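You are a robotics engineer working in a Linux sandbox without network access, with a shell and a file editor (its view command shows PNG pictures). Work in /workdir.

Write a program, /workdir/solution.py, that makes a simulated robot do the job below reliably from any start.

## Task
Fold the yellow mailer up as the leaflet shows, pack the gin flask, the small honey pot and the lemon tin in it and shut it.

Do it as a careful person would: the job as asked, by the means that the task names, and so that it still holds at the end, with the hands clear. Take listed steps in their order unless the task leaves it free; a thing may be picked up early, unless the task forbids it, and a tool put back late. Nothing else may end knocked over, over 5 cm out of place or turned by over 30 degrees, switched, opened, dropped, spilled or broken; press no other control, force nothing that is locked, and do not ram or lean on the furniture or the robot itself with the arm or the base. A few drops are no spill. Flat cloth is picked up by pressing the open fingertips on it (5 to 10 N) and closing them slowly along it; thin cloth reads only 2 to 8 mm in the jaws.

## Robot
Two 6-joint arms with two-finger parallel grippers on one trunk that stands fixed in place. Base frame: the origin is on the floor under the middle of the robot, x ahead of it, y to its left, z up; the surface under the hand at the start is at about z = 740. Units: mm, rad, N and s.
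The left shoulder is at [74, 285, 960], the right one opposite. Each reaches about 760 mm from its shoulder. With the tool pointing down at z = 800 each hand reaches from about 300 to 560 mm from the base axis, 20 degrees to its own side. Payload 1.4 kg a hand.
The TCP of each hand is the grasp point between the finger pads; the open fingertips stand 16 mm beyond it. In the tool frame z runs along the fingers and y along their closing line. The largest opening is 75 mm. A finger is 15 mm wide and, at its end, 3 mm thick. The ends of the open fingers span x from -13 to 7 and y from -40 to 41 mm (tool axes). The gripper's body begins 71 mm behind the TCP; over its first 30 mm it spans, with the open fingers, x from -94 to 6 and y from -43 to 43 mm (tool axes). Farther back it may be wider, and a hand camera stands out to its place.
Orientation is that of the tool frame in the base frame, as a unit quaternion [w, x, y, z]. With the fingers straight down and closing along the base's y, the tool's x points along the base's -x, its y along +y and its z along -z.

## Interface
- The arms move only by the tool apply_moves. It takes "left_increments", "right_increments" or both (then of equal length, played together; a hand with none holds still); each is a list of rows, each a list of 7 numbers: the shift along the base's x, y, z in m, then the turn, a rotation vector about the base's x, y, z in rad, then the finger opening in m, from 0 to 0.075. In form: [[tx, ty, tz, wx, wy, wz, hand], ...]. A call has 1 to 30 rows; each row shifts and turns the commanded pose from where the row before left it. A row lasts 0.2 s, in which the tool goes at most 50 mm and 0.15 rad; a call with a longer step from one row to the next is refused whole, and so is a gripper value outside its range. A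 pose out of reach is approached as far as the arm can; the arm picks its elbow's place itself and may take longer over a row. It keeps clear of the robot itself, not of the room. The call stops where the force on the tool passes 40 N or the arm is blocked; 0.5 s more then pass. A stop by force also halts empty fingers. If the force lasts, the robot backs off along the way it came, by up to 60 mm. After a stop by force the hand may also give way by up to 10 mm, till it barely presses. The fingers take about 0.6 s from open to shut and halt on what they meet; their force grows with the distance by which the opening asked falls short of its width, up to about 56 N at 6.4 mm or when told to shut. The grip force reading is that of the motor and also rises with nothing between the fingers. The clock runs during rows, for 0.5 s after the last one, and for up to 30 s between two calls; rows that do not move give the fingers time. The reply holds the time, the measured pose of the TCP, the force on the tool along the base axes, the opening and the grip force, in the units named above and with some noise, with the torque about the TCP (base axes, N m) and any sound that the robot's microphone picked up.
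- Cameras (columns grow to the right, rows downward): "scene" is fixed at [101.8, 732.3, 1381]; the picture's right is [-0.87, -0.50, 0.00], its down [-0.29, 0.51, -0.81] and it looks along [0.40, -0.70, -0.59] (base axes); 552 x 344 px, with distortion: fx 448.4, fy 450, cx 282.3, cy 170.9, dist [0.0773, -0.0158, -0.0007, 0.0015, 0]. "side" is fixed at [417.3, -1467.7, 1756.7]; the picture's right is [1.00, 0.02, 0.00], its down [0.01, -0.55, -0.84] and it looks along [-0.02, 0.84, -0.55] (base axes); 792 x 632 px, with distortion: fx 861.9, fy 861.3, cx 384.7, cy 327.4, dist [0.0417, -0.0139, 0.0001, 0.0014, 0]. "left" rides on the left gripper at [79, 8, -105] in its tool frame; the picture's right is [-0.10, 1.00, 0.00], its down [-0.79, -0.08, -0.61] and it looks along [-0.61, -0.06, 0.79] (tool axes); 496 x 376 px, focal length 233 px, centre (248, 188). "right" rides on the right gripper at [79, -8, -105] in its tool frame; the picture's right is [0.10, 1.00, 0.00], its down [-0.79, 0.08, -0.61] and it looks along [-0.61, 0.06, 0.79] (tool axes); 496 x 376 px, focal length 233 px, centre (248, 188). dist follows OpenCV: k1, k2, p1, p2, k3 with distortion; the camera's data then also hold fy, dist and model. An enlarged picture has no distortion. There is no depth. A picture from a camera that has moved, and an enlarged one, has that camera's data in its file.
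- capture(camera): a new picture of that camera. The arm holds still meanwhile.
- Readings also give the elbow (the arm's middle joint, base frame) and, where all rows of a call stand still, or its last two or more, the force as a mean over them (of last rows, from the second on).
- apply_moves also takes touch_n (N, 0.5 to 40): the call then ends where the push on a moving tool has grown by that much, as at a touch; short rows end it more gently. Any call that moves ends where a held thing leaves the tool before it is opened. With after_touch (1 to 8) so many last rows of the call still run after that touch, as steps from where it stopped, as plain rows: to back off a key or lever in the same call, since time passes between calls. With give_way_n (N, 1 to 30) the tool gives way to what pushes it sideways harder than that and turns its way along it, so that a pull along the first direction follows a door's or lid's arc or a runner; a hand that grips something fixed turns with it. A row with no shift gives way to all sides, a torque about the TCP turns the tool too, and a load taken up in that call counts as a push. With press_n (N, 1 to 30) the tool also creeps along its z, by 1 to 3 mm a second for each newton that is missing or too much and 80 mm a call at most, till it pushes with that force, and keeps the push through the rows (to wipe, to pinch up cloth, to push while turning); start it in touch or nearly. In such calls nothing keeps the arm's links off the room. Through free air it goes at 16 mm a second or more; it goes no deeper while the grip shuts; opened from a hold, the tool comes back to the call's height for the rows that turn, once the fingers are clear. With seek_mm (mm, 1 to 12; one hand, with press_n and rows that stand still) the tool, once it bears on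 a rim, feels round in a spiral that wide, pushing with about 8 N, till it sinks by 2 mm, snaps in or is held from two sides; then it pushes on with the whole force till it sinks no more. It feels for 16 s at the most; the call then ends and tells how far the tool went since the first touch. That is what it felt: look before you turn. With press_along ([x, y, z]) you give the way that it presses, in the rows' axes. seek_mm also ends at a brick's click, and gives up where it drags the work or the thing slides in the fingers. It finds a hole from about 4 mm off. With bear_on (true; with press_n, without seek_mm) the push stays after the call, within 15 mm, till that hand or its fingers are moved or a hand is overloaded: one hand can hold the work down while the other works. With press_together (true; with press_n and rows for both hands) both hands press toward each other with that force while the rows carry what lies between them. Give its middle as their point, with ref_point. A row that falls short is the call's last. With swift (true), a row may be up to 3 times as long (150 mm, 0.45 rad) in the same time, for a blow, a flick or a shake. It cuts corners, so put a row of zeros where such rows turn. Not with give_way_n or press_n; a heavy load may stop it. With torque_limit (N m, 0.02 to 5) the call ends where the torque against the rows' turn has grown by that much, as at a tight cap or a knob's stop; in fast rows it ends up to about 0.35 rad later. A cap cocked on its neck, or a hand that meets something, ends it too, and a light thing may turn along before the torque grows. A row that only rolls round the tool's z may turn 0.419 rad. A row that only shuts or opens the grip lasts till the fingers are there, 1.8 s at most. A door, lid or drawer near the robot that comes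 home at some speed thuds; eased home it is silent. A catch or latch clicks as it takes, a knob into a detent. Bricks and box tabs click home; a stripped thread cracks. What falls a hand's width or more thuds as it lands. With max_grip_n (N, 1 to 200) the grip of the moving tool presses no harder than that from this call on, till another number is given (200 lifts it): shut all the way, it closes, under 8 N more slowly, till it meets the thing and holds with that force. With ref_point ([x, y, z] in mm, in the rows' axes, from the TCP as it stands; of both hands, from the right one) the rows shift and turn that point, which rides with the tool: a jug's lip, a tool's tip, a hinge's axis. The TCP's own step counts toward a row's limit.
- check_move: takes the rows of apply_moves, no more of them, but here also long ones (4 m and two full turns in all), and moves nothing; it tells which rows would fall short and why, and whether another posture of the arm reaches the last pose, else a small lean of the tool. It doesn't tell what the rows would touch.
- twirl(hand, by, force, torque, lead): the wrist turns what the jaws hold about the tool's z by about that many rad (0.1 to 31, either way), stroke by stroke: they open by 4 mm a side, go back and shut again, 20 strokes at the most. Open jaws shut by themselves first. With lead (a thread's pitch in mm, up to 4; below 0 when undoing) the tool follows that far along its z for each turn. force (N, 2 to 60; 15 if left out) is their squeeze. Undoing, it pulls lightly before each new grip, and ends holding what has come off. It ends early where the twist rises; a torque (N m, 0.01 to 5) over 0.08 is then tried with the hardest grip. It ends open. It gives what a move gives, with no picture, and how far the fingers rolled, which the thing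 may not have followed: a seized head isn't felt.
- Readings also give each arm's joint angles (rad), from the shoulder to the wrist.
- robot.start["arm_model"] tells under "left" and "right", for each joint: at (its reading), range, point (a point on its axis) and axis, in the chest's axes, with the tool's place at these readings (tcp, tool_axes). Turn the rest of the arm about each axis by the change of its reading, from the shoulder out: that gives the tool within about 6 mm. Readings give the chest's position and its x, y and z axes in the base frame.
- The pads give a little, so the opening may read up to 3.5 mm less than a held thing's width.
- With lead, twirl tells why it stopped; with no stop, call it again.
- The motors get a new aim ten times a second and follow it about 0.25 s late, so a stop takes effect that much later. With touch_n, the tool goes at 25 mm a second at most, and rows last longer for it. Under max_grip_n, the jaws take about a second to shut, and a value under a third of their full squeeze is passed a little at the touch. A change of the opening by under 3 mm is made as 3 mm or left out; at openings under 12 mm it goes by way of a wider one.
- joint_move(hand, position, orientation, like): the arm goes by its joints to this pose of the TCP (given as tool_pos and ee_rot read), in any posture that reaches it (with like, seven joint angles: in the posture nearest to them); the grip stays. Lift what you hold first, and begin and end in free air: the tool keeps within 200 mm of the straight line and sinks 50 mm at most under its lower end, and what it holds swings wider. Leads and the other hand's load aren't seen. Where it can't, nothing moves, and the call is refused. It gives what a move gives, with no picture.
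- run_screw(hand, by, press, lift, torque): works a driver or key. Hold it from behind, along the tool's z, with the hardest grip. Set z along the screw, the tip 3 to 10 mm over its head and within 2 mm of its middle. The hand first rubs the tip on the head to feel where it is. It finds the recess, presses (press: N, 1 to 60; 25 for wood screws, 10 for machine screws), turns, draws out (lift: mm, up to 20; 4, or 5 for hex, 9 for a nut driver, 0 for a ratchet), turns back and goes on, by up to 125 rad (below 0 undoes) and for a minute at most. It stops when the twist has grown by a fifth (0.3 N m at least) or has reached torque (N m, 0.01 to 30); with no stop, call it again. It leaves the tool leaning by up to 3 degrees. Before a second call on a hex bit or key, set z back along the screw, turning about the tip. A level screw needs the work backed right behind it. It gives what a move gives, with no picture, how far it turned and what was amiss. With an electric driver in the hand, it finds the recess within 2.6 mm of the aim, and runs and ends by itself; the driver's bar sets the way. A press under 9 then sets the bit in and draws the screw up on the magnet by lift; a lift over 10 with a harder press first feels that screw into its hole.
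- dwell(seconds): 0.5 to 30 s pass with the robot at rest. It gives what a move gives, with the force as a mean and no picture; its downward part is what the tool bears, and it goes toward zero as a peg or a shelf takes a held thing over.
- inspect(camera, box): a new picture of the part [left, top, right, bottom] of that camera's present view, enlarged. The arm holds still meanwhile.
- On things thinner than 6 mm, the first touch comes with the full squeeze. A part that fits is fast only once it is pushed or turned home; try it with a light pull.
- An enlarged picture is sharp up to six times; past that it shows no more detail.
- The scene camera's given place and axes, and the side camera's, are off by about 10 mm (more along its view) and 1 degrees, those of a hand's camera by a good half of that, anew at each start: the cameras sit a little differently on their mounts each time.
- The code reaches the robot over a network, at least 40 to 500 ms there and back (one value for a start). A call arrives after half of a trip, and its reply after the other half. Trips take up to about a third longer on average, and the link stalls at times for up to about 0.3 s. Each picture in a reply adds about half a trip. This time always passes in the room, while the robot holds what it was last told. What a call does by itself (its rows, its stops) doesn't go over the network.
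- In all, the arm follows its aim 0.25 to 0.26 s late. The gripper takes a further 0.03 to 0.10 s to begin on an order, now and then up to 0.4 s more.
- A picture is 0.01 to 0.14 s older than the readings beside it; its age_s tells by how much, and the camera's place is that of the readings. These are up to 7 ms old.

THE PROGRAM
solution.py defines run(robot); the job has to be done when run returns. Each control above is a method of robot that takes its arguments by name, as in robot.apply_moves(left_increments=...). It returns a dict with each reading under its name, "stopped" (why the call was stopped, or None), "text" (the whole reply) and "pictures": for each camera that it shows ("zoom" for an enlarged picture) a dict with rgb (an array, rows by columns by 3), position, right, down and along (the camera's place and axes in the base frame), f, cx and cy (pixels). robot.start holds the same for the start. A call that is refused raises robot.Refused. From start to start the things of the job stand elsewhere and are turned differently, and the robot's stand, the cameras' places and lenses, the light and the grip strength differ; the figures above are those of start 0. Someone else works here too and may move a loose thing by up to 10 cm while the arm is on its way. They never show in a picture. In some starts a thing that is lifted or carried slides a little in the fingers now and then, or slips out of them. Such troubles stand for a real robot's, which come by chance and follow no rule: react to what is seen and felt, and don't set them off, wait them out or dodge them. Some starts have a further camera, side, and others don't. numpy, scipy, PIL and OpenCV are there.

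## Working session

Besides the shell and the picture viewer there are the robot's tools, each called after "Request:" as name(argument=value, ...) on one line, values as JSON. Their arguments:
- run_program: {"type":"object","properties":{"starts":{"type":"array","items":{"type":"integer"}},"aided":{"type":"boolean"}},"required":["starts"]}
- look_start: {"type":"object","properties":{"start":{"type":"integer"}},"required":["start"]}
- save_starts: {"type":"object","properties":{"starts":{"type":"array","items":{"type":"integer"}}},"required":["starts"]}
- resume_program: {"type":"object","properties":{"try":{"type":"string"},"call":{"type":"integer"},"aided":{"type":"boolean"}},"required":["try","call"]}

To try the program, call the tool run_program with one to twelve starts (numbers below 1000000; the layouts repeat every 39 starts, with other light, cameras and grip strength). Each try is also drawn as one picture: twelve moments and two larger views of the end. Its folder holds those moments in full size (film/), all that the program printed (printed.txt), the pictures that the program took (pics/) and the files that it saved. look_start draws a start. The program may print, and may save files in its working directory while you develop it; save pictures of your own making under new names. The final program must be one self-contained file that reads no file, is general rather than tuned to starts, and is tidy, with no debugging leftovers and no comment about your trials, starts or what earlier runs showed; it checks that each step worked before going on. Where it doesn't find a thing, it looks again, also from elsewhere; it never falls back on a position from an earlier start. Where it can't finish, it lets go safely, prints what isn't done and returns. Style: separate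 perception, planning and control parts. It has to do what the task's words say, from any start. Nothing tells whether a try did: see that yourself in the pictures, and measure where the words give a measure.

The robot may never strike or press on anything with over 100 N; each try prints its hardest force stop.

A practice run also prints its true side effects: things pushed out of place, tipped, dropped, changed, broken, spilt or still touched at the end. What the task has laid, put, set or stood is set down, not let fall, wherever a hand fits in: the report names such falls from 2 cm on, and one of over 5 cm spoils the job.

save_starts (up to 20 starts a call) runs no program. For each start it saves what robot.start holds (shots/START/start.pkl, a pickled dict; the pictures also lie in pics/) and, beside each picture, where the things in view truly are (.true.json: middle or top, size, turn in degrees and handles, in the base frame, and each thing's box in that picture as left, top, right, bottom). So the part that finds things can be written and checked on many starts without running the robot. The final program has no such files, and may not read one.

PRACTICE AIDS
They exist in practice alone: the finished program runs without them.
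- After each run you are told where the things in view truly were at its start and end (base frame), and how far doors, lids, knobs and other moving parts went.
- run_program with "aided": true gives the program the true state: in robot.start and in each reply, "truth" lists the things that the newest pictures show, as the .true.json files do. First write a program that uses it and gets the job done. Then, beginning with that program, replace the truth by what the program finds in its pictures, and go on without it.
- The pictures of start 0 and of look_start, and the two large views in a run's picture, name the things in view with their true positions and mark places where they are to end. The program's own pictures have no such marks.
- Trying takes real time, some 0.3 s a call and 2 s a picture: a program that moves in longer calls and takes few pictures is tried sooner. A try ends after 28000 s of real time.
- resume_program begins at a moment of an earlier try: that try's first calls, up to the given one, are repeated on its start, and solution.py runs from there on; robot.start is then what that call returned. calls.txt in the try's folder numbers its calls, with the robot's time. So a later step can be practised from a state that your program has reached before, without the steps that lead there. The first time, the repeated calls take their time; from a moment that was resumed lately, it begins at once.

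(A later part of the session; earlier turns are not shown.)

```bash
cd /workdir; cat src/45_find.py src/50_plan.py src/70_survey.py
```

```text
# ======================================================================================
# Perception: the counter, the leaflet and the things to pack
# ======================================================================================

def find_counter(views):
    """The counter's front edge (x) and its right and left ends (y), where the bright top stops."""
    xs, ys = np.arange(110, 560, 3.), np.arange(-720, 720, 3.)
    points = np.dstack([*np.meshgrid(xs, ys), np.full((len(ys), len(xs)), TABLE)])
    light, total = 0, 1e-9
    for view in views:
        pixels = view.project(points)
        weight = sample(view.seen, pixels) * (view.depth(points) > 50) * unit(view.place - points)[..., 2] ** 8
        light, total = light + weight * sample(view.light, pixels), total + weight
    light = np.where(total > 1e-3, light / total, 0)

    def rise(profile, places, allowed):
        steps = np.convolve(np.log(profile + 25), [1, 1, 1, 0, 0, 0, -1, -1, -1], 'same')
        allowed[:5] = allowed[-5:] = False
        return places[np.where(allowed, steps, -9).argmax()]

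    edge = rise(np.median(light[np.abs(ys) < 330], 0), xs, xs < 400)
    across = np.median(light[:, (xs > edge + 50) & (xs < edge + 200)], 1)
    return edge, rise(across, ys, ys < -420), rise(across[::-1], ys[::-1], ys[::-1] > 420)


def find_leaflet(mailer, views):
    """The leaflet, by the row of three yellow boxes along its foot."""
    figures = [(u, w, 1) for u in range(22, 130, 13) for w in (21, 36, 61, 76)]
    figures += [(middle + u, w, 1) for middle in (210, 346) for u in (-42, -21, 0, 21, 42) for w in (42, 58)]
    figures += [(u, w, -1) for u in (-6, 4, 145, 279) for w in (20, 35, 50, 65, 80)]
    figures += [(u, w, -1) for u in range(15, 400, 25) for w in (-6, 5, 96)]
    figures = np.array(figures, float)
    points = np.column_stack([figures[:, 1] * sin(36), figures[:, 0], TABLE + figures[:, 1] * cos(36)])
    views = [copy.copy(view) for view in views]
    for view in views:
        view.evidence = (view.evidence + 0.3 * view.seen) * (1 - view.silhouette(mailer.outlines()))
    pose, score = best_pose(points, figures[:, 2] / len(figures), views, vec(570, 130, 0), vec(190, 220, 24))
    return leaflet_block(*pose) if score > 0.35 else None


def coloured_parts(thing):
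    """Corners of the convex parts of a thing that stand out from the counter by their colour."""
    if thing.name == 'flask':
        body = [(x, y, z) for x, half in ((-54, 23), (-50, 27), (31, 27), (36, 21)) for y in (-half, half) for z in (3, 21)]
        parts = [body, [(x, y, z) for x in (36, 54) for y in (-9, 9) for z in (4, 19)]]
    else:
        radius, heights = (20.5, (2, 33)) if thing.name == 'pot' else (23.5, (19,))
        parts = [[(radius * cos(a), radius * sin(a), z) for a in range(0, 360, 20) for z in heights]]
    return [thing.foot + np.array(part) @ about(Z, thing.yaw).T for part in parts]


class Colours:
    """The blue and the yellow patches of a view that belong neither to the mailer nor to the leaflet."""

    def __init__(self, view, world):
        self.view = view
        faces = ([0, 1, 3, 2], [0, 1, 5, 4], [2, 3, 7, 6], [0, 2, 6, 4])
        known = view.silhouette(world.mailer.outlines() + [b.corners()[f] for b in world.fixtures for f in faces])
        known = cv2.dilate(known, np.ones((5, 5), 'u1'))
        ground = view.lift(np.dstack(np.meshgrid(*map(np.arange, view.light.shape[::-1]))), TABLE + 10)
        counter = world.on_counter(ground, -12) * view.seen
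        self.open = counter * (1 - known)
        warmth = view.tint / (view.rgb.max(2) + 12)
        plain = warmth[(self.open > 0) & (view.light > 60)]
        warmth = warmth - (np.median(plain) if len(plain) > 500 else 0)
        cool = np.clip((-warmth - 0.09) * 25, -1, 1)
        blue = cv2.morphologyEx(((cool > 0) * counter).astype('u1'), cv2.MORPH_CLOSE, np.ones((3, 3), 'u1'))
        for contour in cv2.findContours(blue, cv2.RETR_EXTERNAL, cv2.CHAIN_APPROX_SIMPLE)[0]:
            cv2.drawContours(blue, [contour], 0, 1, -1)
        cool = np.maximum(cool, 2 * cv2.erode(blue, np.ones((3, 3), 'u1')).astype('f4') - 1)
        self.maps = {True: cool * counter, False: np.clip((warmth - 0.16) * 12, -1, 1) * self.open}

    def candidates(self, name):
        """A thing at each patch of its colour that is large enough."""
        view, size = self.view, SIZES[name]
        _, labels, stats, middles = cv2.connectedComponentsWithStats((self.maps[name == 'flask'] > 0.3).astype('u1'))
        for label in np.flatnonzero(stats[1:, cv2.CC_STAT_AREA] > 40) + 1:
            place = view.lift(middles[label], TABLE + 0.8 * size[2])
            if 0.2 < stats[label, cv2.CC_STAT_AREA] * (view.depth(place) / view.focal) ** 2 / size[0] / size[1] < 3:
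                spread = view.lift(np.argwhere(labels == label)[:, ::-1], TABLE + size[2])[:, :2]
                yaw = bearing(*np.linalg.eigh(np.cov(spread.T))[1][:, 1])
                for turn in (0, 180)[:1 + (name == 'flask')]:
                    yield Thing(name, place[0], place[1], yaw + turn)

    def match(self, thing):
        """How much of the thing's outline holds its colour, from -1 to 1; and that in mm2."""
        parts = [self.view.project(part) for part in coloured_parts(thing)]
        depth = self.view.depth(thing.foot)
        low = np.floor(np.vstack(parts).min(0)).astype(int) - 1
        size = np.ceil(np.vstack(parts).max(0)).astype(int) + 2 - low
        if depth < 60 or size.max() > 400:
            return np.zeros(2)
        mask = np.zeros(size[::-1] * 3, 'u1')
        for part in parts:
            fill(mask, cv2.convexHull(((part - low) * 3 + 1).astype('f4'))[:, 0])
        mask = cv2.resize(mask.astype('f4'), tuple(size), interpolation=cv2.INTER_AREA)
        patch = cv2.warpAffine(self.maps[thing.name == 'flask'], np.c_[np.eye(2), -low], tuple(size), flags=cv2.INTER_NEAREST)
        return (mask * patch).sum() * vec(1 / max(mask.sum(), 1), (depth / self.view.focal) ** 2)


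def polish(thing, colours):
    """Shift a thing until it matches the colours best."""
    def score(candidate):
        return sum(colour.match(candidate)[0] for colour in colours)

    best = score(thing)
    for step in (5, 2.5, 1, 0.4):
        for _ in range(6):
            moves = [replace(thing, **{key: getattr(thing, key) + sign * step})
                     for key in POSE[:2 + (thing.name == 'flask')] for sign in (1, -1)]
            values = [score(move) for move in moves]
            if max(values) <= best:
                break
            best, thing = max(values), moves[int(np.argmax(values))]
    return thing


def find_things(names, views, world):
    """The named things, as far as the views show them."""
    colours = [Colours(view, world) for view in views]
    options = []
    for name in names:
        distinct = []
        for thing in (thing for colour in colours for thing in colour.candidates(name)):
            if all(norm(thing.foot - other.foot) > 20 or name == 'flask' and abs(wrap(thing.yaw - other.yaw)) > 40
                   for other in distinct):
                distinct.append(thing)
        distinct = sorted(distinct, key=lambda thing: -sum(max(colour.match(thing)[0], 0) for colour in colours))[:4]
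        rated = [(0, None)]
        for thing in distinct:
            seeing = [colour for colour in colours if colour.match(thing)[0] > 0.05]
            thing = polish(thing, seeing)
            matches = np.array([colour.match(thing) for colour in colours])
            if matches[:, 0].max() > 0.4:
                rated.append((np.maximum(matches[:, 1], 0.2 * matches[:, 1]).sum(), thing))
        options.append(rated)
    apart = [choice for choice in itertools.product(*options)
             if all(a is None or b is None or norm(a.foot - b.foot) > 32 for (_, a), (_, b) in itertools.combinations(choice, 2))]
    best = max(apart, key=lambda choice: sum(score for score, _ in choice))
    return {thing.name: thing for _, thing in best if thing}


# ======================================================================================
# Planning: what stands where, and free ways between
# ======================================================================================

@dataclass
class World:
    """All that is known about the counter."""
    mailer: Mailer = None
    things: dict = field(default_factory=dict)
    fixtures: list = field(default_factory=list)
    edge: float = 150.
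    ends: tuple = (-480., 480.)
    DEPTH = 545

    def on_counter(self, points, margin):
        x, y = points[..., 0], points[..., 1]
        return ((x > self.edge + margin) & (x < self.edge + self.DEPTH - margin)
                & (y > self.ends[0] + margin) & (y < self.ends[1] - margin))

    def solids(self, mailer=True, but=None):
        blocks = self.fixtures + [thing.block() for name, thing in self.things.items() if name != but]
        return blocks + (self.mailer.blocks() if mailer and self.mailer else [])


def clearance(centres, radii, blocks):
    """For each set of spheres, the gap to the nearest block."""
    if not blocks:
        return np.full(centres.shape[:-2], 1e3)
    turns = np.array([block.turn for block in blocks], 'f4')
    origins = np.array([block.centre @ block.turn for block in blocks], 'f4').ravel()
    halves = np.array([block.half for block in blocks], 'f4').ravel()
    local = centres.reshape(-1, 3).astype('f4') @ np.hstack(turns) - origins
    outside = np.maximum(np.abs(local) - halves, 0).reshape(*centres.shape[:-1], -1, 3)
    return (np.sqrt(np.einsum('...i,...i', outside, outside).min(-1)) - radii).min(-1)


def arm_gap(a, b):
    """The gap between the hulls of the two arms."""
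    squares = (a * a).sum(-1)[..., :, None] + (b * b).sum(-1)[..., None, :] - 2 * a @ np.swapaxes(b, -1, -2)
    return (np.sqrt(np.maximum(squares, 0)) - RADII[:, None] - RADII).min((-1, -2))


def body_gap(arm, centres):
    """The gap that a hand has to spare toward the robot's trunk, its own column and the counter."""
    column = norm(centres[..., HULL[:, 0] == 0, :2] - arm.foot[:2]).min(-1) - 130
    counter = (centres[..., ~FINGER, 2] - RADII[~FINGER]).min(-1) - TABLE - 2
    return np.minimum(np.minimum(column, counter), clearance(centres, RADII, [TRUNK]) - 15)


class Router:
    """Finds a way for one arm, straight in its joints or over a few stops, that touches nothing."""
    MARGIN = 14

    def __init__(self, arm, width, blocks, other, load=None):
        self.arm, self.width, self.blocks, self.other, self.load = arm, width, blocks, other, load

    def gaps(self, q):
        centres = self.arm.spheres(q, self.width)
        gap = np.minimum(clearance(centres, RADII, self.blocks), (centres[..., 2] - RADII).min(-1) - TABLE)
        if self.load is not None:
            place, turn = self.arm.pose(q)
            carried = place[..., None, :] + self.load[:, :3] @ np.swapaxes(turn, -1, -2)
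            gap = np.minimum(gap, clearance(carried, self.load[:, 3], self.blocks))
            gap = np.minimum(gap, (carried[..., 2] - self.load[:, 3]).min(-1) - TABLE)
        return np.minimum(gap, np.minimum(body_gap(self.arm, centres), arm_gap(centres, self.other) - 8) + 8)

    def line(self, a, b):
        count = int(np.abs(b - a) @ vec(420, 450, 350, 230, 190, 90) / 26) + 1
        return a + (b - a) * np.linspace(0, 1, count + 1)[:, None]

    def route(self, start, end):
        """Joint angles from start to end, or None."""
        ends = np.array([start, end])
        places, turns = self.arm.pose(ends)
        tight = self.gaps(ends)

        def free(a, b):
            q = self.line(a, b)
            away = norm(self.arm.pose(q)[0][:, None] - places)
            return (self.gaps(q) >= np.minimum(self.MARGIN, (tight - 2 + 0.15 * away).min(1))).all()

        if free(start, end):
            return [end]
        exits = []
        for q, place, turn, forward in zip(ends, places, turns, (True, False)):
            shifts = [h * Z for h in (50, 110, 180)] + [h * Z - d * turn[:, 2] for d, h in ((60, 0), (60, 70), (110, 0))]
            stops, room = self.arm.solve(place + np.array(shifts), np.array([turn] * len(shifts)))
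            exits.append([q] + [stop for stop in stops[room > 0.02] if (free(q, stop) if forward else free(stop, q))])
        pairs = sorted(itertools.product(*exits), key=lambda p: norm(p[0] - start) + norm(p[1] - p[0]) + norm(end - p[1]))
        for a, b in pairs[1:14]:
            if free(a, b):
                return [a, b, end]
        random = np.random.default_rng(0)
        stops = (start + end) / 2 + random.normal(size=(120, 6)) * vec(0.35, 0.35, 0.35, 0.4, 0.35, 0.4)
        stops = stops[self.arm.solve(*self.arm.pose(stops))[1] > 0.05]
        stops = stops[self.gaps(stops) > 2 * self.MARGIN]
        for stop in sorted(stops, key=lambda q: norm(q - start) + norm(q - end))[:12]:
            a = next((q for q in exits[0] if free(q, stop)), None)
            b = None if a is None else next((q for q in exits[1] if free(stop, q)), None)
            if b is not None:
                return [a, stop, b, end]
        return None


def viewpoints(arm, target, turns, distances):
    """Hand poses whose camera sees the target in the free upper part of its picture."""
    turns = np.array([turn for turn in turns for _ in distances])
    reach = np.tile(distances, len(turns) // len(distances))[:, None]
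    places = target - reach * (turns @ unit(vec(-0.4, 0, 1))) - turns @ arm.camera[0]
    return places, turns


# ======================================================================================
# Skills: getting to know the counter
# ======================================================================================

def rest(side):
    return Goal(vec(320, -290 * side, 950), tool(0, 10), OPEN)


def attitudes(side):
    """Hand orientations to look from, the plain ones first."""
    triples = itertools.product((0, 30, -30, 60, 90, -60), (10, 30, -10, 50), (0, 25, -25))
    triples = sorted(triples, key=lambda t: abs(t[0]) + abs(t[1] - 15) + 1.5 * abs(t[2]))
    return [tool(side * yaw, pitch, side * roll) for yaw, pitch, roll in triples]


def survey(rig):
    world = rig.world
    views = [rig.view(side, rig.robot.start['pictures'][name]) for side, name in NAMES.items()]
    world.fixtures = [leaflet_block(410, -60, 0, 900), Block('unknown', vec(500, 0, 740), vec(400, 900, 50))]
    for side in (LEFT, RIGHT):
        for place, pitch in (((290, 250, 930), -14), ((340, 270, 1000), 26)):
            rig.travel(side, Goal(vec(*place) * [1, -side, 1], tool(0, pitch), OPEN))
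            views.append(rig.view(side))
    world.mailer, _ = search_mailer(Mailer(400, 0, 0), views, (220, 260, 180))
    for side in (LEFT, RIGHT):
        arm = ARMS[side]
        places, turns = viewpoints(arm, world.mailer.centre, attitudes(side), (230, 300))
        q, room = arm.solve(places, turns)
        q = q[(room > 0.12) & (rig.router(side, OPEN).gaps(q) > 30)]
        chosen = [rig.hands[side].q]
        for _ in range(7):
            chosen.append(q[norm(q[:, None] - chosen).min(1).argmax()])
        chosen = chosen[1:]
        for k in range(7):
            stop = chosen.pop(int(norm(chosen - rig.hands[side].q).argmin()))
            rig.travel(side, Goal(*arm.pose(stop), (OPEN, 40)[k % 2]))
            views.append(rig.view(side))
        rig.travel(side, rest(side))


def run(robot):
    survey(Rig(robot))
```

```bash
cd /workdir; cat src/60_control.py dev/lib.py dev/truth.py dev/hooks.py dev/wrap.py; cat /tmp/b.py
```

```text
# ======================================================================================
# Control
# ======================================================================================

@dataclass
class Goal:
    """A waypoint of a hand; what is left out stays. at is the point of the hand that goes to place."""
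    place: np.ndarray = None
    turn: np.ndarray = None
    width: float = None
    force: np.ndarray = None
    at: np.ndarray = None

    def after(self, last):
        """This waypoint in full, for the point between the fingertips."""
        turn = last.turn if self.turn is None else self.turn
        place = last.place if self.place is None else self.place - (0 if self.at is None else turn @ self.at)
        return Goal(place, turn, last.width if self.width is None else self.width,
                    last.force if self.force is None else np.asarray(self.force, float))

    def moved(self, shift):
        return replace(self, place=self.place + shift)


NO_FORCE = np.zeros(3)


class Hand:
    """The state of one arm's control. Its soft joints are led by their friction and the wanted push."""
    STIFFNESS = vec(80, 80, 80, 12, 10, 10) * 1000
    FRICTION = vec(5, 11, 9, 7.5, 7, 5.5) / 1000

    def __init__(self, side, reading):
        self.arm, self.name = ARMS[side], NAMES[side]
        self.calibration = Calibration(self.arm)
        self.lag, self.bias, self.load = self.FRICTION.copy(), np.zeros(6), None
        self.read(reading)
        self.reset(self.width)

    def read(self, reading):
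        self.joints = np.array(reading[self.name + '_joint angles'])[Arm.JOINTS]
        self.width = reading[self.name + '_width']
        self.push = np.array(reading[self.name + '_contact_force'])

    def true_joints(self):
        return self.joints + self.calibration.offsets(self.joints) - Calibration.PLAY * self.slack

    def reset(self, width):
        """Take up the arm where it is, as the robot does after a stop."""
        self.command, self.slack, self.bias = self.joints.copy(), np.zeros(6), np.zeros(6)
        self.rebase(width)

    def rebase(self, width):
        self.q = self.true_joints()
        self.goal = Goal(*self.arm.pose(self.q), width, NO_FORCE)

    def tip(self, at=NO_FORCE):
        place, turn = self.arm.pose(self.true_joints())
        return place + turn @ at

    def give(self, direction, at):
        """How many mm the hand gives way per newton along a direction."""
        levers = self.arm.levers(self.q, self.goal.place + self.goal.turn @ at)
        return ((levers @ direction) ** 2 / self.STIFFNESS).sum()

    def commands(self, path, forces):
        """Joint commands that make the arm follow these true joint angles and push with these forces."""
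        slack, slacks = self.slack, []
        for step in np.diff(np.vstack([self.q, path]), axis=0):
            slack = np.clip(slack + step / 0.002, -1, 1)
            slacks.append(slack)
        torque = (self.arm.levers(path) @ forces[..., None])[..., 0]
        readings = path - self.calibration.offsets(path - self.calibration.offsets(path))
        return readings + (self.lag + Calibration.PLAY) * slacks + self.bias + torque / self.STIFFNESS, slack

    def adapt(self):
        """Learn friction and sag from where a free move ended."""
        error = np.clip(self.command - self.joints - self.lag * self.slack - self.bias, -0.012, 0.012)
        self.lag = np.clip(self.lag + 0.12 * error * self.slack, 0.3 * self.FRICTION, 2.2 * self.FRICTION)
        self.bias = self.bias + 0.12 * error


class Rig:
    """Moves the two hands along checked paths and takes pictures with their cameras."""
    ROOM, GAP = -0.01, -2

    def __init__(self, robot):
        self.robot, self.world, self.heard = robot, World(), ''
        self.hands = {side: Hand(side, robot.start) for side in NAMES}

    def hull(self, side):
        hand = self.hands[side]
        return hand.arm.spheres(hand.q, hand.goal.width)

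    def move(self, goals, step=25, hold=0, free=False, **options):
        """Lead the hands through their waypoints, side by side; free says that nothing is touched."""
        goals = {side: way if isinstance(way, list) else [way] for side, way in goals.items()}
        last = {side: self.hands[side].goal for side in goals}
        rows = {side: [] for side in goals}
        for k in range(max(map(len, goals.values()))):
            ahead = {side: way[min(k, len(way) - 1)].after(last[side]) for side, way in goals.items()}
            twist = {side: vector_of(ahead[side].turn @ last[side].turn.T) for side in goals}
            count = max(max(norm(ahead[side].place - last[side].place) / step, norm(twist[side]) / 0.11,
                            norm(ahead[side].force - last[side].force) / 5, 1) for side in goals)
            share = np.linspace(0, 1, int(np.ceil(count)) + 1)[1:]
            for side, (a, b) in ((side, (last[side], ahead[side])) for side in goals):
                rows[side].append((a.place + share[:, None] * (b.place - a.place),
                                   spin(unit(twist[side]), share * norm(twist[side])) @ a.turn,
                                   np.full(len(share), b.width), a.force + share[:, None] * (b.force - a.force)))
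            last = ahead
        plans = {}
        for side, parts in rows.items():
            places, turns, widths, forces = (np.concatenate(part) for part in zip(*parts))
            path, room = ARMS[side].solve(places, turns)
            if room.min() < self.ROOM and room[room.argmin():].min() < room[0] - 1e-3 or room[-1] < self.ROOM:
                raise Infeasible(f'the {NAMES[side]} hand cannot reach')
            plans[side] = path, widths, forces
        self.check(plans)
        self.play(plans, last, hold, free, options)

    def check(self, plans):
        hulls = {side: ARMS[side].spheres(*plans[side][:2]) if side in plans else self.hull(side) for side in NAMES}
        gaps = {'the other arm': arm_gap(hulls[RIGHT], hulls[LEFT]) - 4}
        for side in plans:
            gaps[f'the robot with its {NAMES[side]} hand'] = body_gap(ARMS[side], hulls[side])
            gaps[f'a fixture with its {NAMES[side]} hand'] = clearance(hulls[side], RADII, self.world.fixtures) - 6
        for what, gap in gaps.items():
            if gap.min() < min(self.GAP, gap[0] - 1) or gap[-1] < min(self.GAP, gap[0]):
                raise Infeasible('a move would meet ' + what)

    def router(self, side, width, but=None):
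        return Router(ARMS[side], width, self.world.solids(but=but), self.hull(-side), self.hands[side].load)

    def travel(self, side, goal, but=None):
        """Bring a hand to a pose through free air, round whatever is in the way."""
        hand = self.hands[side]
        goal = replace(goal, force=NO_FORCE).after(hand.goal)
        end, room = hand.arm.solve(goal.place, goal.turn)
        router = self.router(side, goal.width, but)
        if room < self.ROOM or router.gaps(end) < self.GAP - 4:
            raise Infeasible(f'the {hand.name} hand cannot get there')
        stops = self.route(router, hand.q, end)
        if stops is None:
            raise Infeasible(f'the {hand.name} hand finds no free way')
        path = np.vstack([router.line(a, b)[1:] for a, b in zip([hand.q] + stops, stops)])
        self.play({side: (path, np.full(len(path), goal.width), np.zeros((len(path), 3)))}, {side: goal}, 0, True, {})

    def route(self, router, start, end):
        return router.route(start, end)

    def play(self, plans, goals, hold, free, options):
        """Turn joint paths into rows and send them."""
        commands, slacks, rows = {}, {}, []
        for side, (path, widths, forces) in plans.items():
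            hand = self.hands[side]
            commands[side], slacks[side] = hand.commands(path, forces)
            places, turns = hand.arm.pose(np.vstack([hand.command, commands[side]]))
            shifts = np.diff(places - TIP * turns[..., 2], axis=0) / 1000
            twists = vector_of(turns[1:] @ np.swapaxes(turns[:-1], 1, 2))
            rows.append(np.column_stack([shifts, twists, np.clip(widths, 0, OPEN) / 1000]))
        rows = np.stack(rows, 1)
        parts = np.maximum(norm(rows[..., :3]) / 0.049, norm(rows[..., 3:6]) / 0.148).max(1).astype(int) + 1
        rows[..., :6] /= parts[:, None, None]
        rows = np.concatenate([np.repeat(rows, parts, 0)] + [rows[-1:] * np.eye(7)[6]] * hold)
        for first in range(0, len(rows), 30):
            increments = {NAMES[side] + '_increments': rows[first:first + 30, k].tolist() for k, side in enumerate(plans)}
            trouble = self.send(increments, options)
            if trouble:
                return self.interrupted(trouble, goals)
        for side, hand in ((side, self.hands[side]) for side in plans):
            hand.command, hand.slack, hand.q, hand.goal = commands[side][-1], slacks[side], plans[side][0][-1], goals[side]
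            if free:
                hand.adapt()

    def send(self, increments, options):
        """Send rows; tells what cut them short, if anything did."""
        try:
            reply = self.robot.apply_moves(**increments, **options)
        except self.robot.Refused as refusal:
            return f'refused: {refusal}'
        for hand in self.hands.values():
            hand.read(reply)
        self.heard += ' '.join(line for line in reply['text'].split('\n') if line.startswith('heard'))
        return reply['stopped'] or ('a row fell short' if 'short by' in reply['text'] else None)

    def interrupted(self, trouble, goals):
        """After a stop both arms are taken up anew; card that snaps out of the jaws is no reason to give up."""
        wanted = {side: goals.get(side, hand.goal) for side, hand in self.hands.items()}
        for side, hand in self.hands.items():
            hand.reset(wanted[side].width)
        if 'held thing' not in trouble or any(hand.load is not None for hand in self.hands.values()):
            raise Setback(trouble)
        self.move(wanted, step=8)

    def settle(self, side, tolerance=1.8):
        """Repeat the last free waypoint until the hand stands on it."""
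        hand = self.hands[side]
        for _ in range(3):
            error = norm(hand.tip() - hand.goal.place)
            if error < tolerance:
                return
            if error > 25:
                raise Setback(f'the {hand.name} hand is held up')
            hand.q = hand.true_joints()
            self.move({side: Goal()}, free=True)

    def view(self, side, picture=None):
        """What a hand's camera sees now."""
        hand, other = self.hands[side], self.hands[-side]
        picture = picture or self.robot.capture(camera=hand.name)['pictures'][hand.name]
        q = other.true_joints()
        joints = other.arm.chain(q)[2]
        limbs = np.vstack([np.linspace(joints[k], joints[k + 1], 7) for k in (1, 2)])
        hull = np.vstack([other.arm.spheres(q, other.width), limbs]), np.r_[RADII, np.full(len(limbs), 45)]
        return View(picture, hand.calibration, hand.slack, hand.width, hull)

import glob,pickle,json,time,sys
exec(''.join(open(f).read() for f in sorted(glob.glob('/workdir/src/*.py'))))
np.set_printoptions(precision=1,suppress=True,linewidth=220)
def start(k): return pickle.load(open(f'/workdir/shots/{k%39}/start.pkl','rb'))
def truths(k):
    T={}
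    for f in glob.glob(f'/workdir/shots/{k%39}/pics/*.true.json'): T.update({t['name']:t for t in json.load(open(f))['things']})
    return T
class Fake:
    """perfect robot without pictures"""
    class Refused(Exception): pass
    def __init__(s,k): s.start=start(k); s.r=dict(s.start); s.rows=0
    def apply_moves(s,**kw):
        for side,h in NAMES.items():
            if h+'_increments' in kw:
                A=ARMS[side]; p,R=A.pose(np.array(s.r[h+'_joint angles'])[A.JOINTS]); p=p-16*R[:,2]
                for r in kw[h+'_increments']: p=p+1000*np.array(r[:3]); R=rotation_of(np.array(r[3:6]))@R; s.rows+=1
                s.r[h+'_joint angles']=np.insert(A.solve(p+16*R[:,2],R)[0],2,0); s.r[h+'_width']=r[6]*1000
        return s.r
    def capture(s,camera): return s.start
exec(open('/workdir/dev/truth.py').read())
def load(run):
    D=pickle.load(open(glob.glob(f'/workdir/runs/{run}/data.pkl')[0],'rb')); C={s:Calibration(ARMS[s]) for s in NAMES}
    for v in D['views']:
        if 'slack' not in v:
            q=View(v['pic'],C[v['side']],0,75,v['other']).q; m=min((m for m in D['moves'] if m[0]==NAMES[v['side']]),key=lambda m:norm(m[2]-q)); v['slack']=m[3]*(norm(m[2]-q)<.02)
    return D,C,[View(v['pic'],C[v['side']],v['slack'],v['width'],v['other']) for v in D['views']]
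def calibrated(k):
    D,C,V=load(f'094_start{k}'); m,c,n=pickle.load(open('/workdir/dev/cal094.pkl','rb'))[k]; M=Mailer(*m); T=true_mailer(D['views'][-1]['truth'],True)
    for s in C: C[s].value=c[s]
    for v,a in zip(V,n): v.nudge=a; v.aim(); v.mask()
    return D,V,M,(lambda p:M.centre+about(Z,M.yaw-T.yaw)@(vec(*p)-T.centre)),M.yaw-T.yaw
LONG={'front':'front wall','back':'back wall','lid':'lid','tuck':'tuck flap'}
for _s,_k in ENDS.items():
    _n=NAMES[_s]; LONG.update({'front ear'+_k:_n+' front ear','back ear'+_k:_n+' back ear','outer'+_k:_n+' outer wall','top'+_k:_n+' wall top','inner'+_k:_n+' inner wall','wing'+_k:_n+' lid wing'})
SHORT={'yellow mailer '+v:k for k,v in LONG.items()}
TN={'flask':'gin flask','pot':'small honey pot','tin':'lemon tin'}
def true_mailer(T,flat=False):
    m=T['yellow mailer']; M=Mailer(*m['centre'][:2],m['yaw']); M.angles.update({SHORT[n]:t['now'] for n,t in T.items() if n in SHORT})
    if flat:
        a=np.array([complex(*PANELS[SHORT[n]][1][:2]) for n in T if n in SHORT and 'ear' not in n and 'wing' not in n]+[0]); b=np.array([complex(*t['pivot'][:2]) for n,t in T.items() if n in SHORT and 'ear' not in n and 'wing' not in n]+[complex(M.x,M.y)])
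        r=((b-b.mean())*(a-a.mean()).conj()).sum(); r/=abs(r); c=b.mean()-r*a.mean(); return M.at(c.real,c.imag,np.degrees(np.angle(r)))
    return M
def draw(v,M,k=1.5,blocks=(),col=(0,0,255)):
    im=cv2.resize((255*(v.rgb[:,:,::-1]/255)**.8).astype('u1'),None,fx=k,fy=k,interpolation=cv2.INTER_CUBIC)
    L=lambda P,c:v.depth(P).min()>10 and cv2.polylines(im,[(((v.project(P)+.5)*k-.5)*16).astype('i4')],True,c,1,cv2.LINE_AA,4)
    for P in (M.outlines() if M else []): L(P,col)
    for b in blocks:
        c=b.corners()
        for f in([0,1,3,2],[4,5,7,6],[0,1,5,4],[2,3,7,6]): L(c[f],(255,0,0))
    cv2.drawContours(im,cv2.findContours(cv2.resize((v.seen<.5).astype('u1'),None,fx=k,fy=k),cv2.RETR_LIST,cv2.CHAIN_APPROX_NONE)[0],-1,(0,200,0),1); return im
def sheet(ims,n=3,f='/workdir/v/a.png'):
    L=list(ims)+[0*ims[0]]*(-len(ims)%n); cv2.imwrite(f,np.vstack([np.hstack(L[i:i+n]) for i in range(0,len(L),n)]))
def marks(fit,v,k=1.5):
    im=draw(v,None,k); px,n,J,noise=fit.card_edges(v,fit.mailer.frames())
    if len(px):
        o=v.steps(px,n,2+2*noise)
        for p,a in zip(px,o): cv2.circle(im,tuple(((p+.5)*k-.5).round().astype(int)),1,(0,0,255) if not abs(a)<2 else (255,0,0),-1)
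    return im
LOG=[None]; DATA={'views':[],'moves':[]}
def log(*a):
    if LOG[0] is None: LOG[0]=open('log.txt','w')
    print(*a,file=LOG[0],flush=True)
class Spy:
    def __init__(s,r): s.r=r; s.start=r.start; s.Refused=r.Refused; s.last=r.start; s.n=0; s.truth={}; s.note(r.start)
    def note(s,r): s.truth.update({t['name']:t for t in r.get('truth',[])})
    def __getattr__(s,k):
        def f(**kw):
            s.n+=1; r=getattr(s.r,k)(**kw); s.last=r; s.note(r)
            if r.get('stopped') or 'short by' in r['text']: log(s.n,'STOP',r['stopped'],[l for l in r['text'].split('\n') if 'short by' in l][:1])
            return r
        return f
_view=Rig.view
def view(s,side,picture=None):
    picture=picture or s.robot.capture(camera=NAMES[side])['pictures'][NAMES[side]]
    v=_view(s,side,picture); DATA['views'].append(dict(side=side,pic=picture,width=v.width,slack=s.hands[side].slack.copy(),other=v.other_arm,truth=dict(s.robot.truth),cal=s.hands[side].calibration.value.copy(),n=s.robot.n)); return v
Rig.view=view
_adapt=Hand.adapt
def adapt(s): DATA['moves'].append((s.name,s.command.copy(),s.joints.copy(),s.slack.copy(),s.lag.copy(),s.bias.copy())); _adapt(s)
Hand.adapt=adapt
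_run=run
def run(robot):
    t=time.process_time(); spy=Spy(robot)
    try: _run(spy)
    except Exception: log(traceback.format_exc()[-1500:])
    log('END calls',spy.n,'cpu %.0f'%(time.process_time()-t)); pickle.dump(DATA,open('data.pkl','wb'))


# ---- development wrapper (not part of the final program) ----
import pickle, time, traceback, os, sys
np.set_printoptions(precision=1, suppress=True, linewidth=220)
exec(open('/workdir/dev/hooks.py').read())
exec(open('/workdir/dev/lib.py').read())
ims=[]; LT={3:(573,300,-13),23:(620,264,-4),33:(576,345,2),35:(575,280,-1)}
for k in(3,7,12,20,23,33,35,38):
    D,V,M,tf,dy=calibrated(k); t=time.time(); W=World(M); W.edge,*W.ends=find_counter(V[:6]); b=find_leaflet(M,V[:6]); W.fixtures=[b]; t1=time.time()
    c=b.centre-b.turn@b.half; o=''
    if k in LT: x,y,a=LT[k]; o=(c-tf(vec(x,y,740)+about(Z,a)@vec(-96.5,-210,0)))[:2],round(bearing(b.turn[1,1],-b.turn[0,1])-a-dy,1)
    F=find_things(SIZES,V[:6],W); T=truths(k)
    print(k,W.edge,*W.ends,c[:2],o,*[f"{n}:{(F[n].foot-tf(T[TN[n]]['centre']))[:2]}" if n in F else n+':-' for n in SIZES],round(wrap(F['flask'].yaw-T['gin flask']['yaw']-dy),1),round(t1-t,1),round(time.time()-t1,1))
```

```bash
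cd /workdir; cat dev/ctl.py
```

```text
from model import *
import traceback
STD=('clock','left_','right_','chest','left joints','right joints')
KP=np.array([80,80,80,12,10,10.]); LAG=np.array([5,13,10,8,6,5])*1e-3
class W:
    """waypoint; unset fields keep their value"""
    def __init__(s,p=None,R=None,w=None,F=None,at=None): s.p=p;s.R=R;s.w=w;s.F=F;s.at=at
class Exp:
    DQ={'right':np.radians([-1.3,-0.8,1.5,-1,-2.8,0.4]),'left':np.radians([-0.1,-1,2.1,-3,-1.3,-0.1])}
    def __init__(s,robot,state=None):
        s.robot=robot; s.r=robot.start; s.f=open('log.txt','w'); s.n=0; s.hist=[]; s.pics=[]
        s.st=pickle.load(open('/workdir/shots/0/start.pkl','rb'))
        s.arm={h:Arm(s.st['arm_model'][h]) for h in('left','right')}
        s.lag={h:np.array([LAG,LAG]) for h in s.arm}; s.c=np.array([398.3,-62.6,741.5]); s.yaw=-98.3; s.A={}
        if state: s.cmd,s.tgt,s.c,s.yaw,s.slack,s.r,s.A,s.qt=pickle.load(open('/workdir/runs/'+state+'.pkl','rb'))
        else:
            s.cmd={h:s.read(h) for h in s.arm}; s.slack={h:np.zeros(6) for h in s.arm}; s.qt={h:s.q(h)+s.DQ[h] for h in s.arm}
            s.tgt={h:W(*s.tip(h),s.r[h+'_width'],np.zeros(3)) for h in s.arm}
    def log(s,*a): print(*a,file=s.f,flush=True)
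    def mark(s,name):
        pickle.dump((s.cmd,s.tgt,s.c,s.yaw,s.slack,{k:v for k,v in s.r.items() if k!='pictures'},s.A,s.qt),open(name+'.pkl','wb')); s.log('MARK',name,'call',s.n)
    def read(s,h): return np.array(s.r[h+'_tool_pos'],float),quatR(s.r[h+'_ee_rot'])
    def q(s,h): return s.arm[h].ik(*s.read(h),q6(s.r,h))[0]
    def tip(s,h,at=(0,0,16)):
        p,R=s.arm[h].fk(s.q(h)+s.DQ[h]); return p+R@at,R
    def B(s,*p): return s.c+Rz(s.yaw)@np.array(p,float)
    def V(s,*p): return Rz(s.yaw)@np.array(p,float)
    def inB(s,p): return Rz(s.yaw).T@(p-s.c)
    def RB(s,*a): return Rz(s.yaw+90)@tool(*a)
    def low(s,R,w):
        """tool point: lowest corner of the lower finger"""
        return np.array([5*-np.sign(R[2,0])*min(1,abs(R[2,0])*10),-np.sign(R[2,1])*w/2,16])
    def path(s,left=None,right=None,step=25,turn=0.11,hold=0,free=False,**kw):
        P={h:(w if isinstance(w,list) else [w]) for h,w in(('left',left),('right',right)) if w is not None}
        seq={h:[] for h in P}; qs={h:[] for h in P}
        for k in range(max(len(w) for w in P.values())):
            N=1; seg={}
            for h,ws in P.items():
                c=s.tgt[h]; t=ws[min(k,len(ws)-1)]; R=c.R if t.R is None else t.R
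                p=c.p if t.p is None else t.p if t.at is None else t.p-R@(np.array(t.at)-[0,0,16])
                t=W(p,R,c.w if t.w is None else t.w,c.F if t.F is None else np.array(t.F,float))
                a=Rot.from_matrix(t.R@c.R.T).as_rotvec(); seg[h]=(c,t,a); s.tgt[h]=t
                N=max(N,int(np.ceil(max(np.linalg.norm(t.p-c.p)/step,np.linalg.norm(a)/turn,np.linalg.norm(t.F-c.F)/5))))
            for h,(c,t,a) in seg.items():
                A=s.arm[h]
                for f in np.arange(1,N+1)/N:
                    R=rv(a*f)@c.R; p=c.p+f*(t.p-c.p); q,err=A.ik(p-16*R[:,2],R,s.qt[h])
                    if err>2e-3: s.log('UNREACH',h,s.inB(p),err,np.degrees(q),[(f.name,f.lineno) for f in traceback.extract_stack()[-4:-1]]); raise RuntimeError('unreachable')
                    s.slack[h]=np.clip(s.slack[h]+(q-s.qt[h])/0.002,-1,1); s.qt[h]=q
                    _,_,O,X=A.fk(q,True); tau=np.cross(X,p-O)@(c.F+f*(t.F-c.F))/1000
                    k=s.slack[h]; qc=q+np.where(k>0,s.lag[h][0],s.lag[h][1])*k+tau/KP
                    seq[h].append((*A.fk(qc-s.DQ[h]),t.w)); qs[h].append((q,t.w))
        mg=1e9
        for k in range(len(qs[h])):
            mg=min(mg,gap(*[spheres(s.arm[a],a,*(qs[a][k] if a in P else (s.qt[a],s.tgt[a].w))) for a in('left','right')]))
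        if mg<10: s.log('GAP',round(mg),[(f.name,f.lineno) for f in traceback.extract_stack()[-5:-1]])
        if mg<-3: raise RuntimeError('arms too close')
        for h in P:
            g=min(np.min(np.linalg.norm(np.maximum(0,S[:,[0,2]]-[150,838]),axis=1)-SPH[:,5]) for q,w in qs[h] for S in [spheres(s.arm[h],h,q,w)])
            if g<18: s.log('GAP body',h,round(g))
        if free:
            bad=[(k,h,c) for h in P for k,(q,g) in enumerate(qs[h]) for c in [clear(s,h,q,w=g,tol=0)] if c]
            if bad: s.log('TOUCH',len(qs[h]),bad[0],bad[len(bad)//2],bad[-1])
        rows={h:[] for h in P}
        for h in P:
            for p,R,g in seq[h]+[seq[h][-1]]*hold:
                c=s.cmd[h]; rows[h].append([*((p-c[0])/1000),*Rot.from_matrix(R@c[1].T).as_rotvec(),g/1000]); s.cmd[h]=(p,R)
        X=np.hstack([rows[h] for h in P]); out=[]
        for x in X:
            x=x.reshape(-1,7).copy(); n=int(max(np.linalg.norm(x[:,:3],axis=1).max()/0.049,np.linalg.norm(x[:,3:6],axis=1).max()/0.148))+1
            x[:,:6]/=n; out+=[x]*n
        for k in range(0,len(out),30):
            s.r=s.robot.apply_moves(**{h+'_increments':[x[i].tolist() for x in out[k:k+30]] for i,h in enumerate(P)},**kw); s.n+=1
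            ex=[l for l in s.r['text'].split('\n') if not l.startswith(STD)]
            if ex: s.log('TEXT',ex)
            s.A.update(angles(s.r))
            if s.r['stopped'] and 'held thing' in s.r['stopped']:
                for a in s.arm: s.cmd[a]=s.read(a); s.qt[a]=s.q(a)+s.DQ[a]; s.slack[a]*=0
                s.path(left=W(),right=W()); break
            if s.r['stopped'] or any('short by' in l for l in ex):
                s.show(list(P)[0],'STOP')
                s.look('side'); raise RuntimeError('stopped')
        for h in P: s.hist.append((h,s.cmd[h],s.tgt[h].F,s.qt[h]-s.DQ[h],{k:v for k,v in s.r.items() if k.startswith(h)}))
        pickle.dump(s.hist,open('hist.pkl','wb'))
    def settle(s,h,tol=1.2,n=3):
        for _ in range(n):
            q=s.q(h); err=np.linalg.norm(s.tip(h)[0]-s.tgt[h].p); s.errs=getattr(s,'errs',[])+[round(float(err),1)]
            if err<tol: break
            if err>20: s.show(h,'FAR'); s.look('side'); raise RuntimeError('far')
            d=s.arm[h].ik(*s.cmd[h],q)[0]-q; k=s.slack[h]
            for i,m in enumerate((k>0.9,k<-0.9)): s.lag[h][i][m]=np.clip((d*np.sign(k))[m],0.2*LAG[m],2.5*LAG[m])
            s.qt[h]=q+s.DQ[h]; s.path(**{h:W()})
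        s.log('  settle',s.errs,round(float(np.linalg.norm(s.tip(h)[0]-s.tgt[h].p)),1)); s.errs=[]
    def here(s,h):
        """take the measured pose as the planned one"""
        s.tgt[h].p,s.tgt[h].R=s.tip(h); s.qt[h]=s.q(h)+s.DQ[h]
    def show(s,h,tag='',parts=None,at=(0,0,16)):
        a=angles(s.r); p=s.inB(s.tip(h,at)[0]); t=s.tgt[h]
        try: c,y=true_pose(s.r); m=f'{s.inB(c)[:2]} {y-s.yaw:.1f}'
        except KeyError: m=''
        s.log(s.n,tag,h[0],'to',s.inB(t.p+t.R@(np.array(at)-[0,0,16])),'at',p,'F',(Rz(s.yaw).T@s.r[h+'_contact_force']).round(),'w',s.r[h+'_width'],'box',m,' '.join(f'{k}={v}' for k,v in a.items() if (abs(v)>1.5 if parts is None else k in parts)),*[f'[{a[0]} {c}]' for a in('left','right') for c in [clear(s,a,skip=parts or ())] if c])
    def look(s,cam='side',at=(0,0,20),half=130):
        if cam in('left','right') and half<100:
            sg=1 if cam=='right' else -1; d=np.array(at)-[79,-8*sg,-105]; z=d@[-.61,.06*sg,.79]; u=248+233*(d@[.1*sg,1,0])/z; v=188+233*(d@[-.79,.08*sg,-.61])/z; k=233*half/z
            r=s.robot.inspect(camera=cam,box=[u-k*1.32,v-k,u+k*1.32,v+k]); p=r['pictures']['zoom']
        elif cam in('left','right'): r=s.robot.capture(camera=cam); p=r['pictures'][cam]
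        elif half is None: r=s.robot.capture(camera=cam); p=r['pictures'][cam]
        else:
            p0=s.st['pictures'][cam]; P=s.B(*at); c=proj(p0,P); h=half*p0['f']/((P-p0['position'])@p0['along']); a=p0['rgb'].shape[1]/p0['rgb'].shape[0]
            r=s.robot.inspect(camera=cam,box=[float(x) for x in(c[0]-h*a,c[1]-h,c[0]+h*a,c[1]+h)]); p=r['pictures']['zoom']
        s.r={**s.r,**r}; s.n+=1; s.A.update(angles(s.r))
        im=cv2.resize((255*(p['rgb'][:,:,::-1]/255.)**0.8).astype('u1'),(440,330),interpolation=cv2.INTER_AREA); cv2.putText(im,str(s.n),(5,20),0,0.7,(0,0,255),2)
        s.pics.append(im); L=s.pics+[0*im]*(-len(s.pics)%3)
        cv2.imwrite('/workdir/v/a.png',np.vstack([np.hstack(L[i:i+3]) for i in range(0,len(L),3)]))
        return p
    def sync(s):
        c,y=true_pose(s.r); s.c=c; s.yaw=y
def guard(f):
    def run(robot):
        try: f(robot)
        except RuntimeError as x: print('ERR',x)
    return run
def swing(e,h,point,axis,deg,step=6,**kw):
    """waypoints that turn the present target about an axis (box frame)"""
    t=e.tgt[h]; n=int(np.ceil(abs(deg)/step)); P=e.B(*point); out=[]
    for f in np.arange(1,n+1)/n:
        r=rv(e.V(*axis)*np.radians(deg)*f); out.append(W(P+r@(t.p-P),r@t.R,**kw))
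    return out
def compl(e,h,at=(0,0,16)):
    A=e.arm[h]; p,R,O,X=A.fk(e.qt[h],True); J=np.cross(X,p+R@at-O).T; return J@np.diag(1/KP)@J.T/1000
def follow(e,h,fn,ts,parts,f=0,fmax=16,gain=0.8,step=6,quiet=False):
    """fn(t)->(W, unit push direction); the push force is adapted to the measured lag"""
    for t in ts:
        w,d=fn(t); F0=np.zeros(3) if w.F is None else w.F; w.F=F0+f*d; at=(0,0,16) if w.at is None else w.at
        e.path(**{h:w},step=step); err=w.p-e.tip(h,at)[0]; c=d@compl(e,h,at)@d
        if not quiet: e.log('   ',e.n,t,'f %.1f'%f,'err',Rz(e.yaw).T@err,'lag %.1f c %.1f'%(err@d,c),' '.join(f'{k}={e.A[k]}' for k in parts))
        f=float(np.clip(f+gain*(err@d)/c,0,fmax))
    return f
def onpanel(e,name,ang,pt,z,x,**kw):
    """tool pose with the fingertips at pt of a panel (flat coordinates), fingers along z, camera toward x"""
    R,t=panel_frames(ang)[name]; Q=Rz(e.yaw)@R
    return W(e.B(*(R@np.array([*pt,0.][:3])+t)),Q@frame([*z,0][:3],[*x,0][:3]),**kw)
def away(e,h,d,**kw): t=e.tgt[h]; return W(t.p-d*t.R[:,2],**kw)
def keys(K,n):
    """rows interpolated between key rows, n[i] steps each"""
    K=np.array(K,float); n=[n]*(len(K)-1) if np.isscalar(n) else n
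    return [tuple(np.round(a+(b-a)*f,1).tolist()) for a,b,m in zip(K,K[1:],n) for f in np.arange(1,m+1)/m]
def face(e,name,ang,pt,R,w,finger,off=1.5):
    """fingertip (finger=+-1 along tool y) on the outside of a panel; returns W and the push direction"""
    Q,t=panel_frames(ang)[name]; a=np.array([0,finger*(w/2+1),16])
    return W(e.B(*(Q@np.array([*pt,-off])+t)),R,w,at=a),e.V(*Q[:,2])
def straddle(e,O,I,y=0,s=1,pitch=0,**kw):
    """outer fingertip at O=(x,z), inner one at I; s=1 right side"""
    d=np.array(I,float)-O; w=np.hypot(*d); roll=np.degrees(np.arctan2(d[1],-d[0]))
    return W(e.B(s*O[0],y,O[1]),e.RB(0,pitch,s*roll),w,at=np.array([0,-s*w/2,16]),**kw)
def _finger():
    P=[]
    for L in range(14,72,7):
        xs=np.interp(L,[0,10,20,30,40,50,60],[5,14,26,42,62,86,94])
        for x in np.linspace(3,-xs+3,max(2,int(xs/7))):
            P.append((x,3,16-L))
            if x>-10: P.append((x,0.3*L,16-L))
    return np.array(P)
FING=_finger(); HULL={n:cv2.convexHull(np.array(v[3],'f4'))[:,0].astype(float) for n,v in PANELS.items()}
def polydist(po,Y):
    d=np.roll(po,-1,0)-po; r=Y[:,None]-po; t=np.clip((r*d).sum(2)/(d*d).sum(1),0,1); c=d[:,0]*r[...,1]-d[:,1]*r[...,0]
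    return np.linalg.norm(r-t[...,None]*d,axis=2).min(1)*~((c>=0).all(1)|(c<=0).all(1))
def clear(e,h,pose=None,ang=None,skip=(),w=None,tol=3):
    """smallest clearances between hand parts and panels"""
    q=e.q(h)+e.DQ[h] if pose is None else pose; w=e.r[h+'_width'] if w is None else w; p,R=e.arm[h].fk(q)
    S=spheres(e.arm[h],h,q,w); k=(SPH[:,1]!=1); pts=[S[k]]; rad=[SPH[k,5]]; nm=[('cam' if r[0]==0 and r[2]>0 else 'body' if r[0]==0 else 'wrist') for r in SPH[k]]
    for sg in(1,-1): F=FING*[1,sg,1]+[0,sg*w/2,0]; pts.append(p+F@R.T); rad.append(np.full(len(F),3.)); nm+=[f'f{sg}:{int(f[0])},{int(16-f[2])}' for f in F]
    X=(np.vstack(pts)-e.c)@Rz(e.yaw); rad=np.concatenate(rad); out=[]
    for n,(r,t) in panel_frames(e.A if ang is None else ang).items():
        if n in skip: continue
        Y=(X-t)@r; po=np.array(PANELS[n][3],'f4'); d=polydist(HULL[n],Y[:,:2])
        g=np.hypot(d,np.maximum(0,np.abs(Y[:,2])-1.5))-rad; i=g.argmin()
        if g[i]<tol: out.append(f'{n}/{nm[i]}={g[i]:.0f}')
    g=X[:,2]+1.5-rad
    if g.min()<6: out.append(f'table/{nm[g.argmin()]}={g.min():.0f}')
    return ' '.join(out)
```

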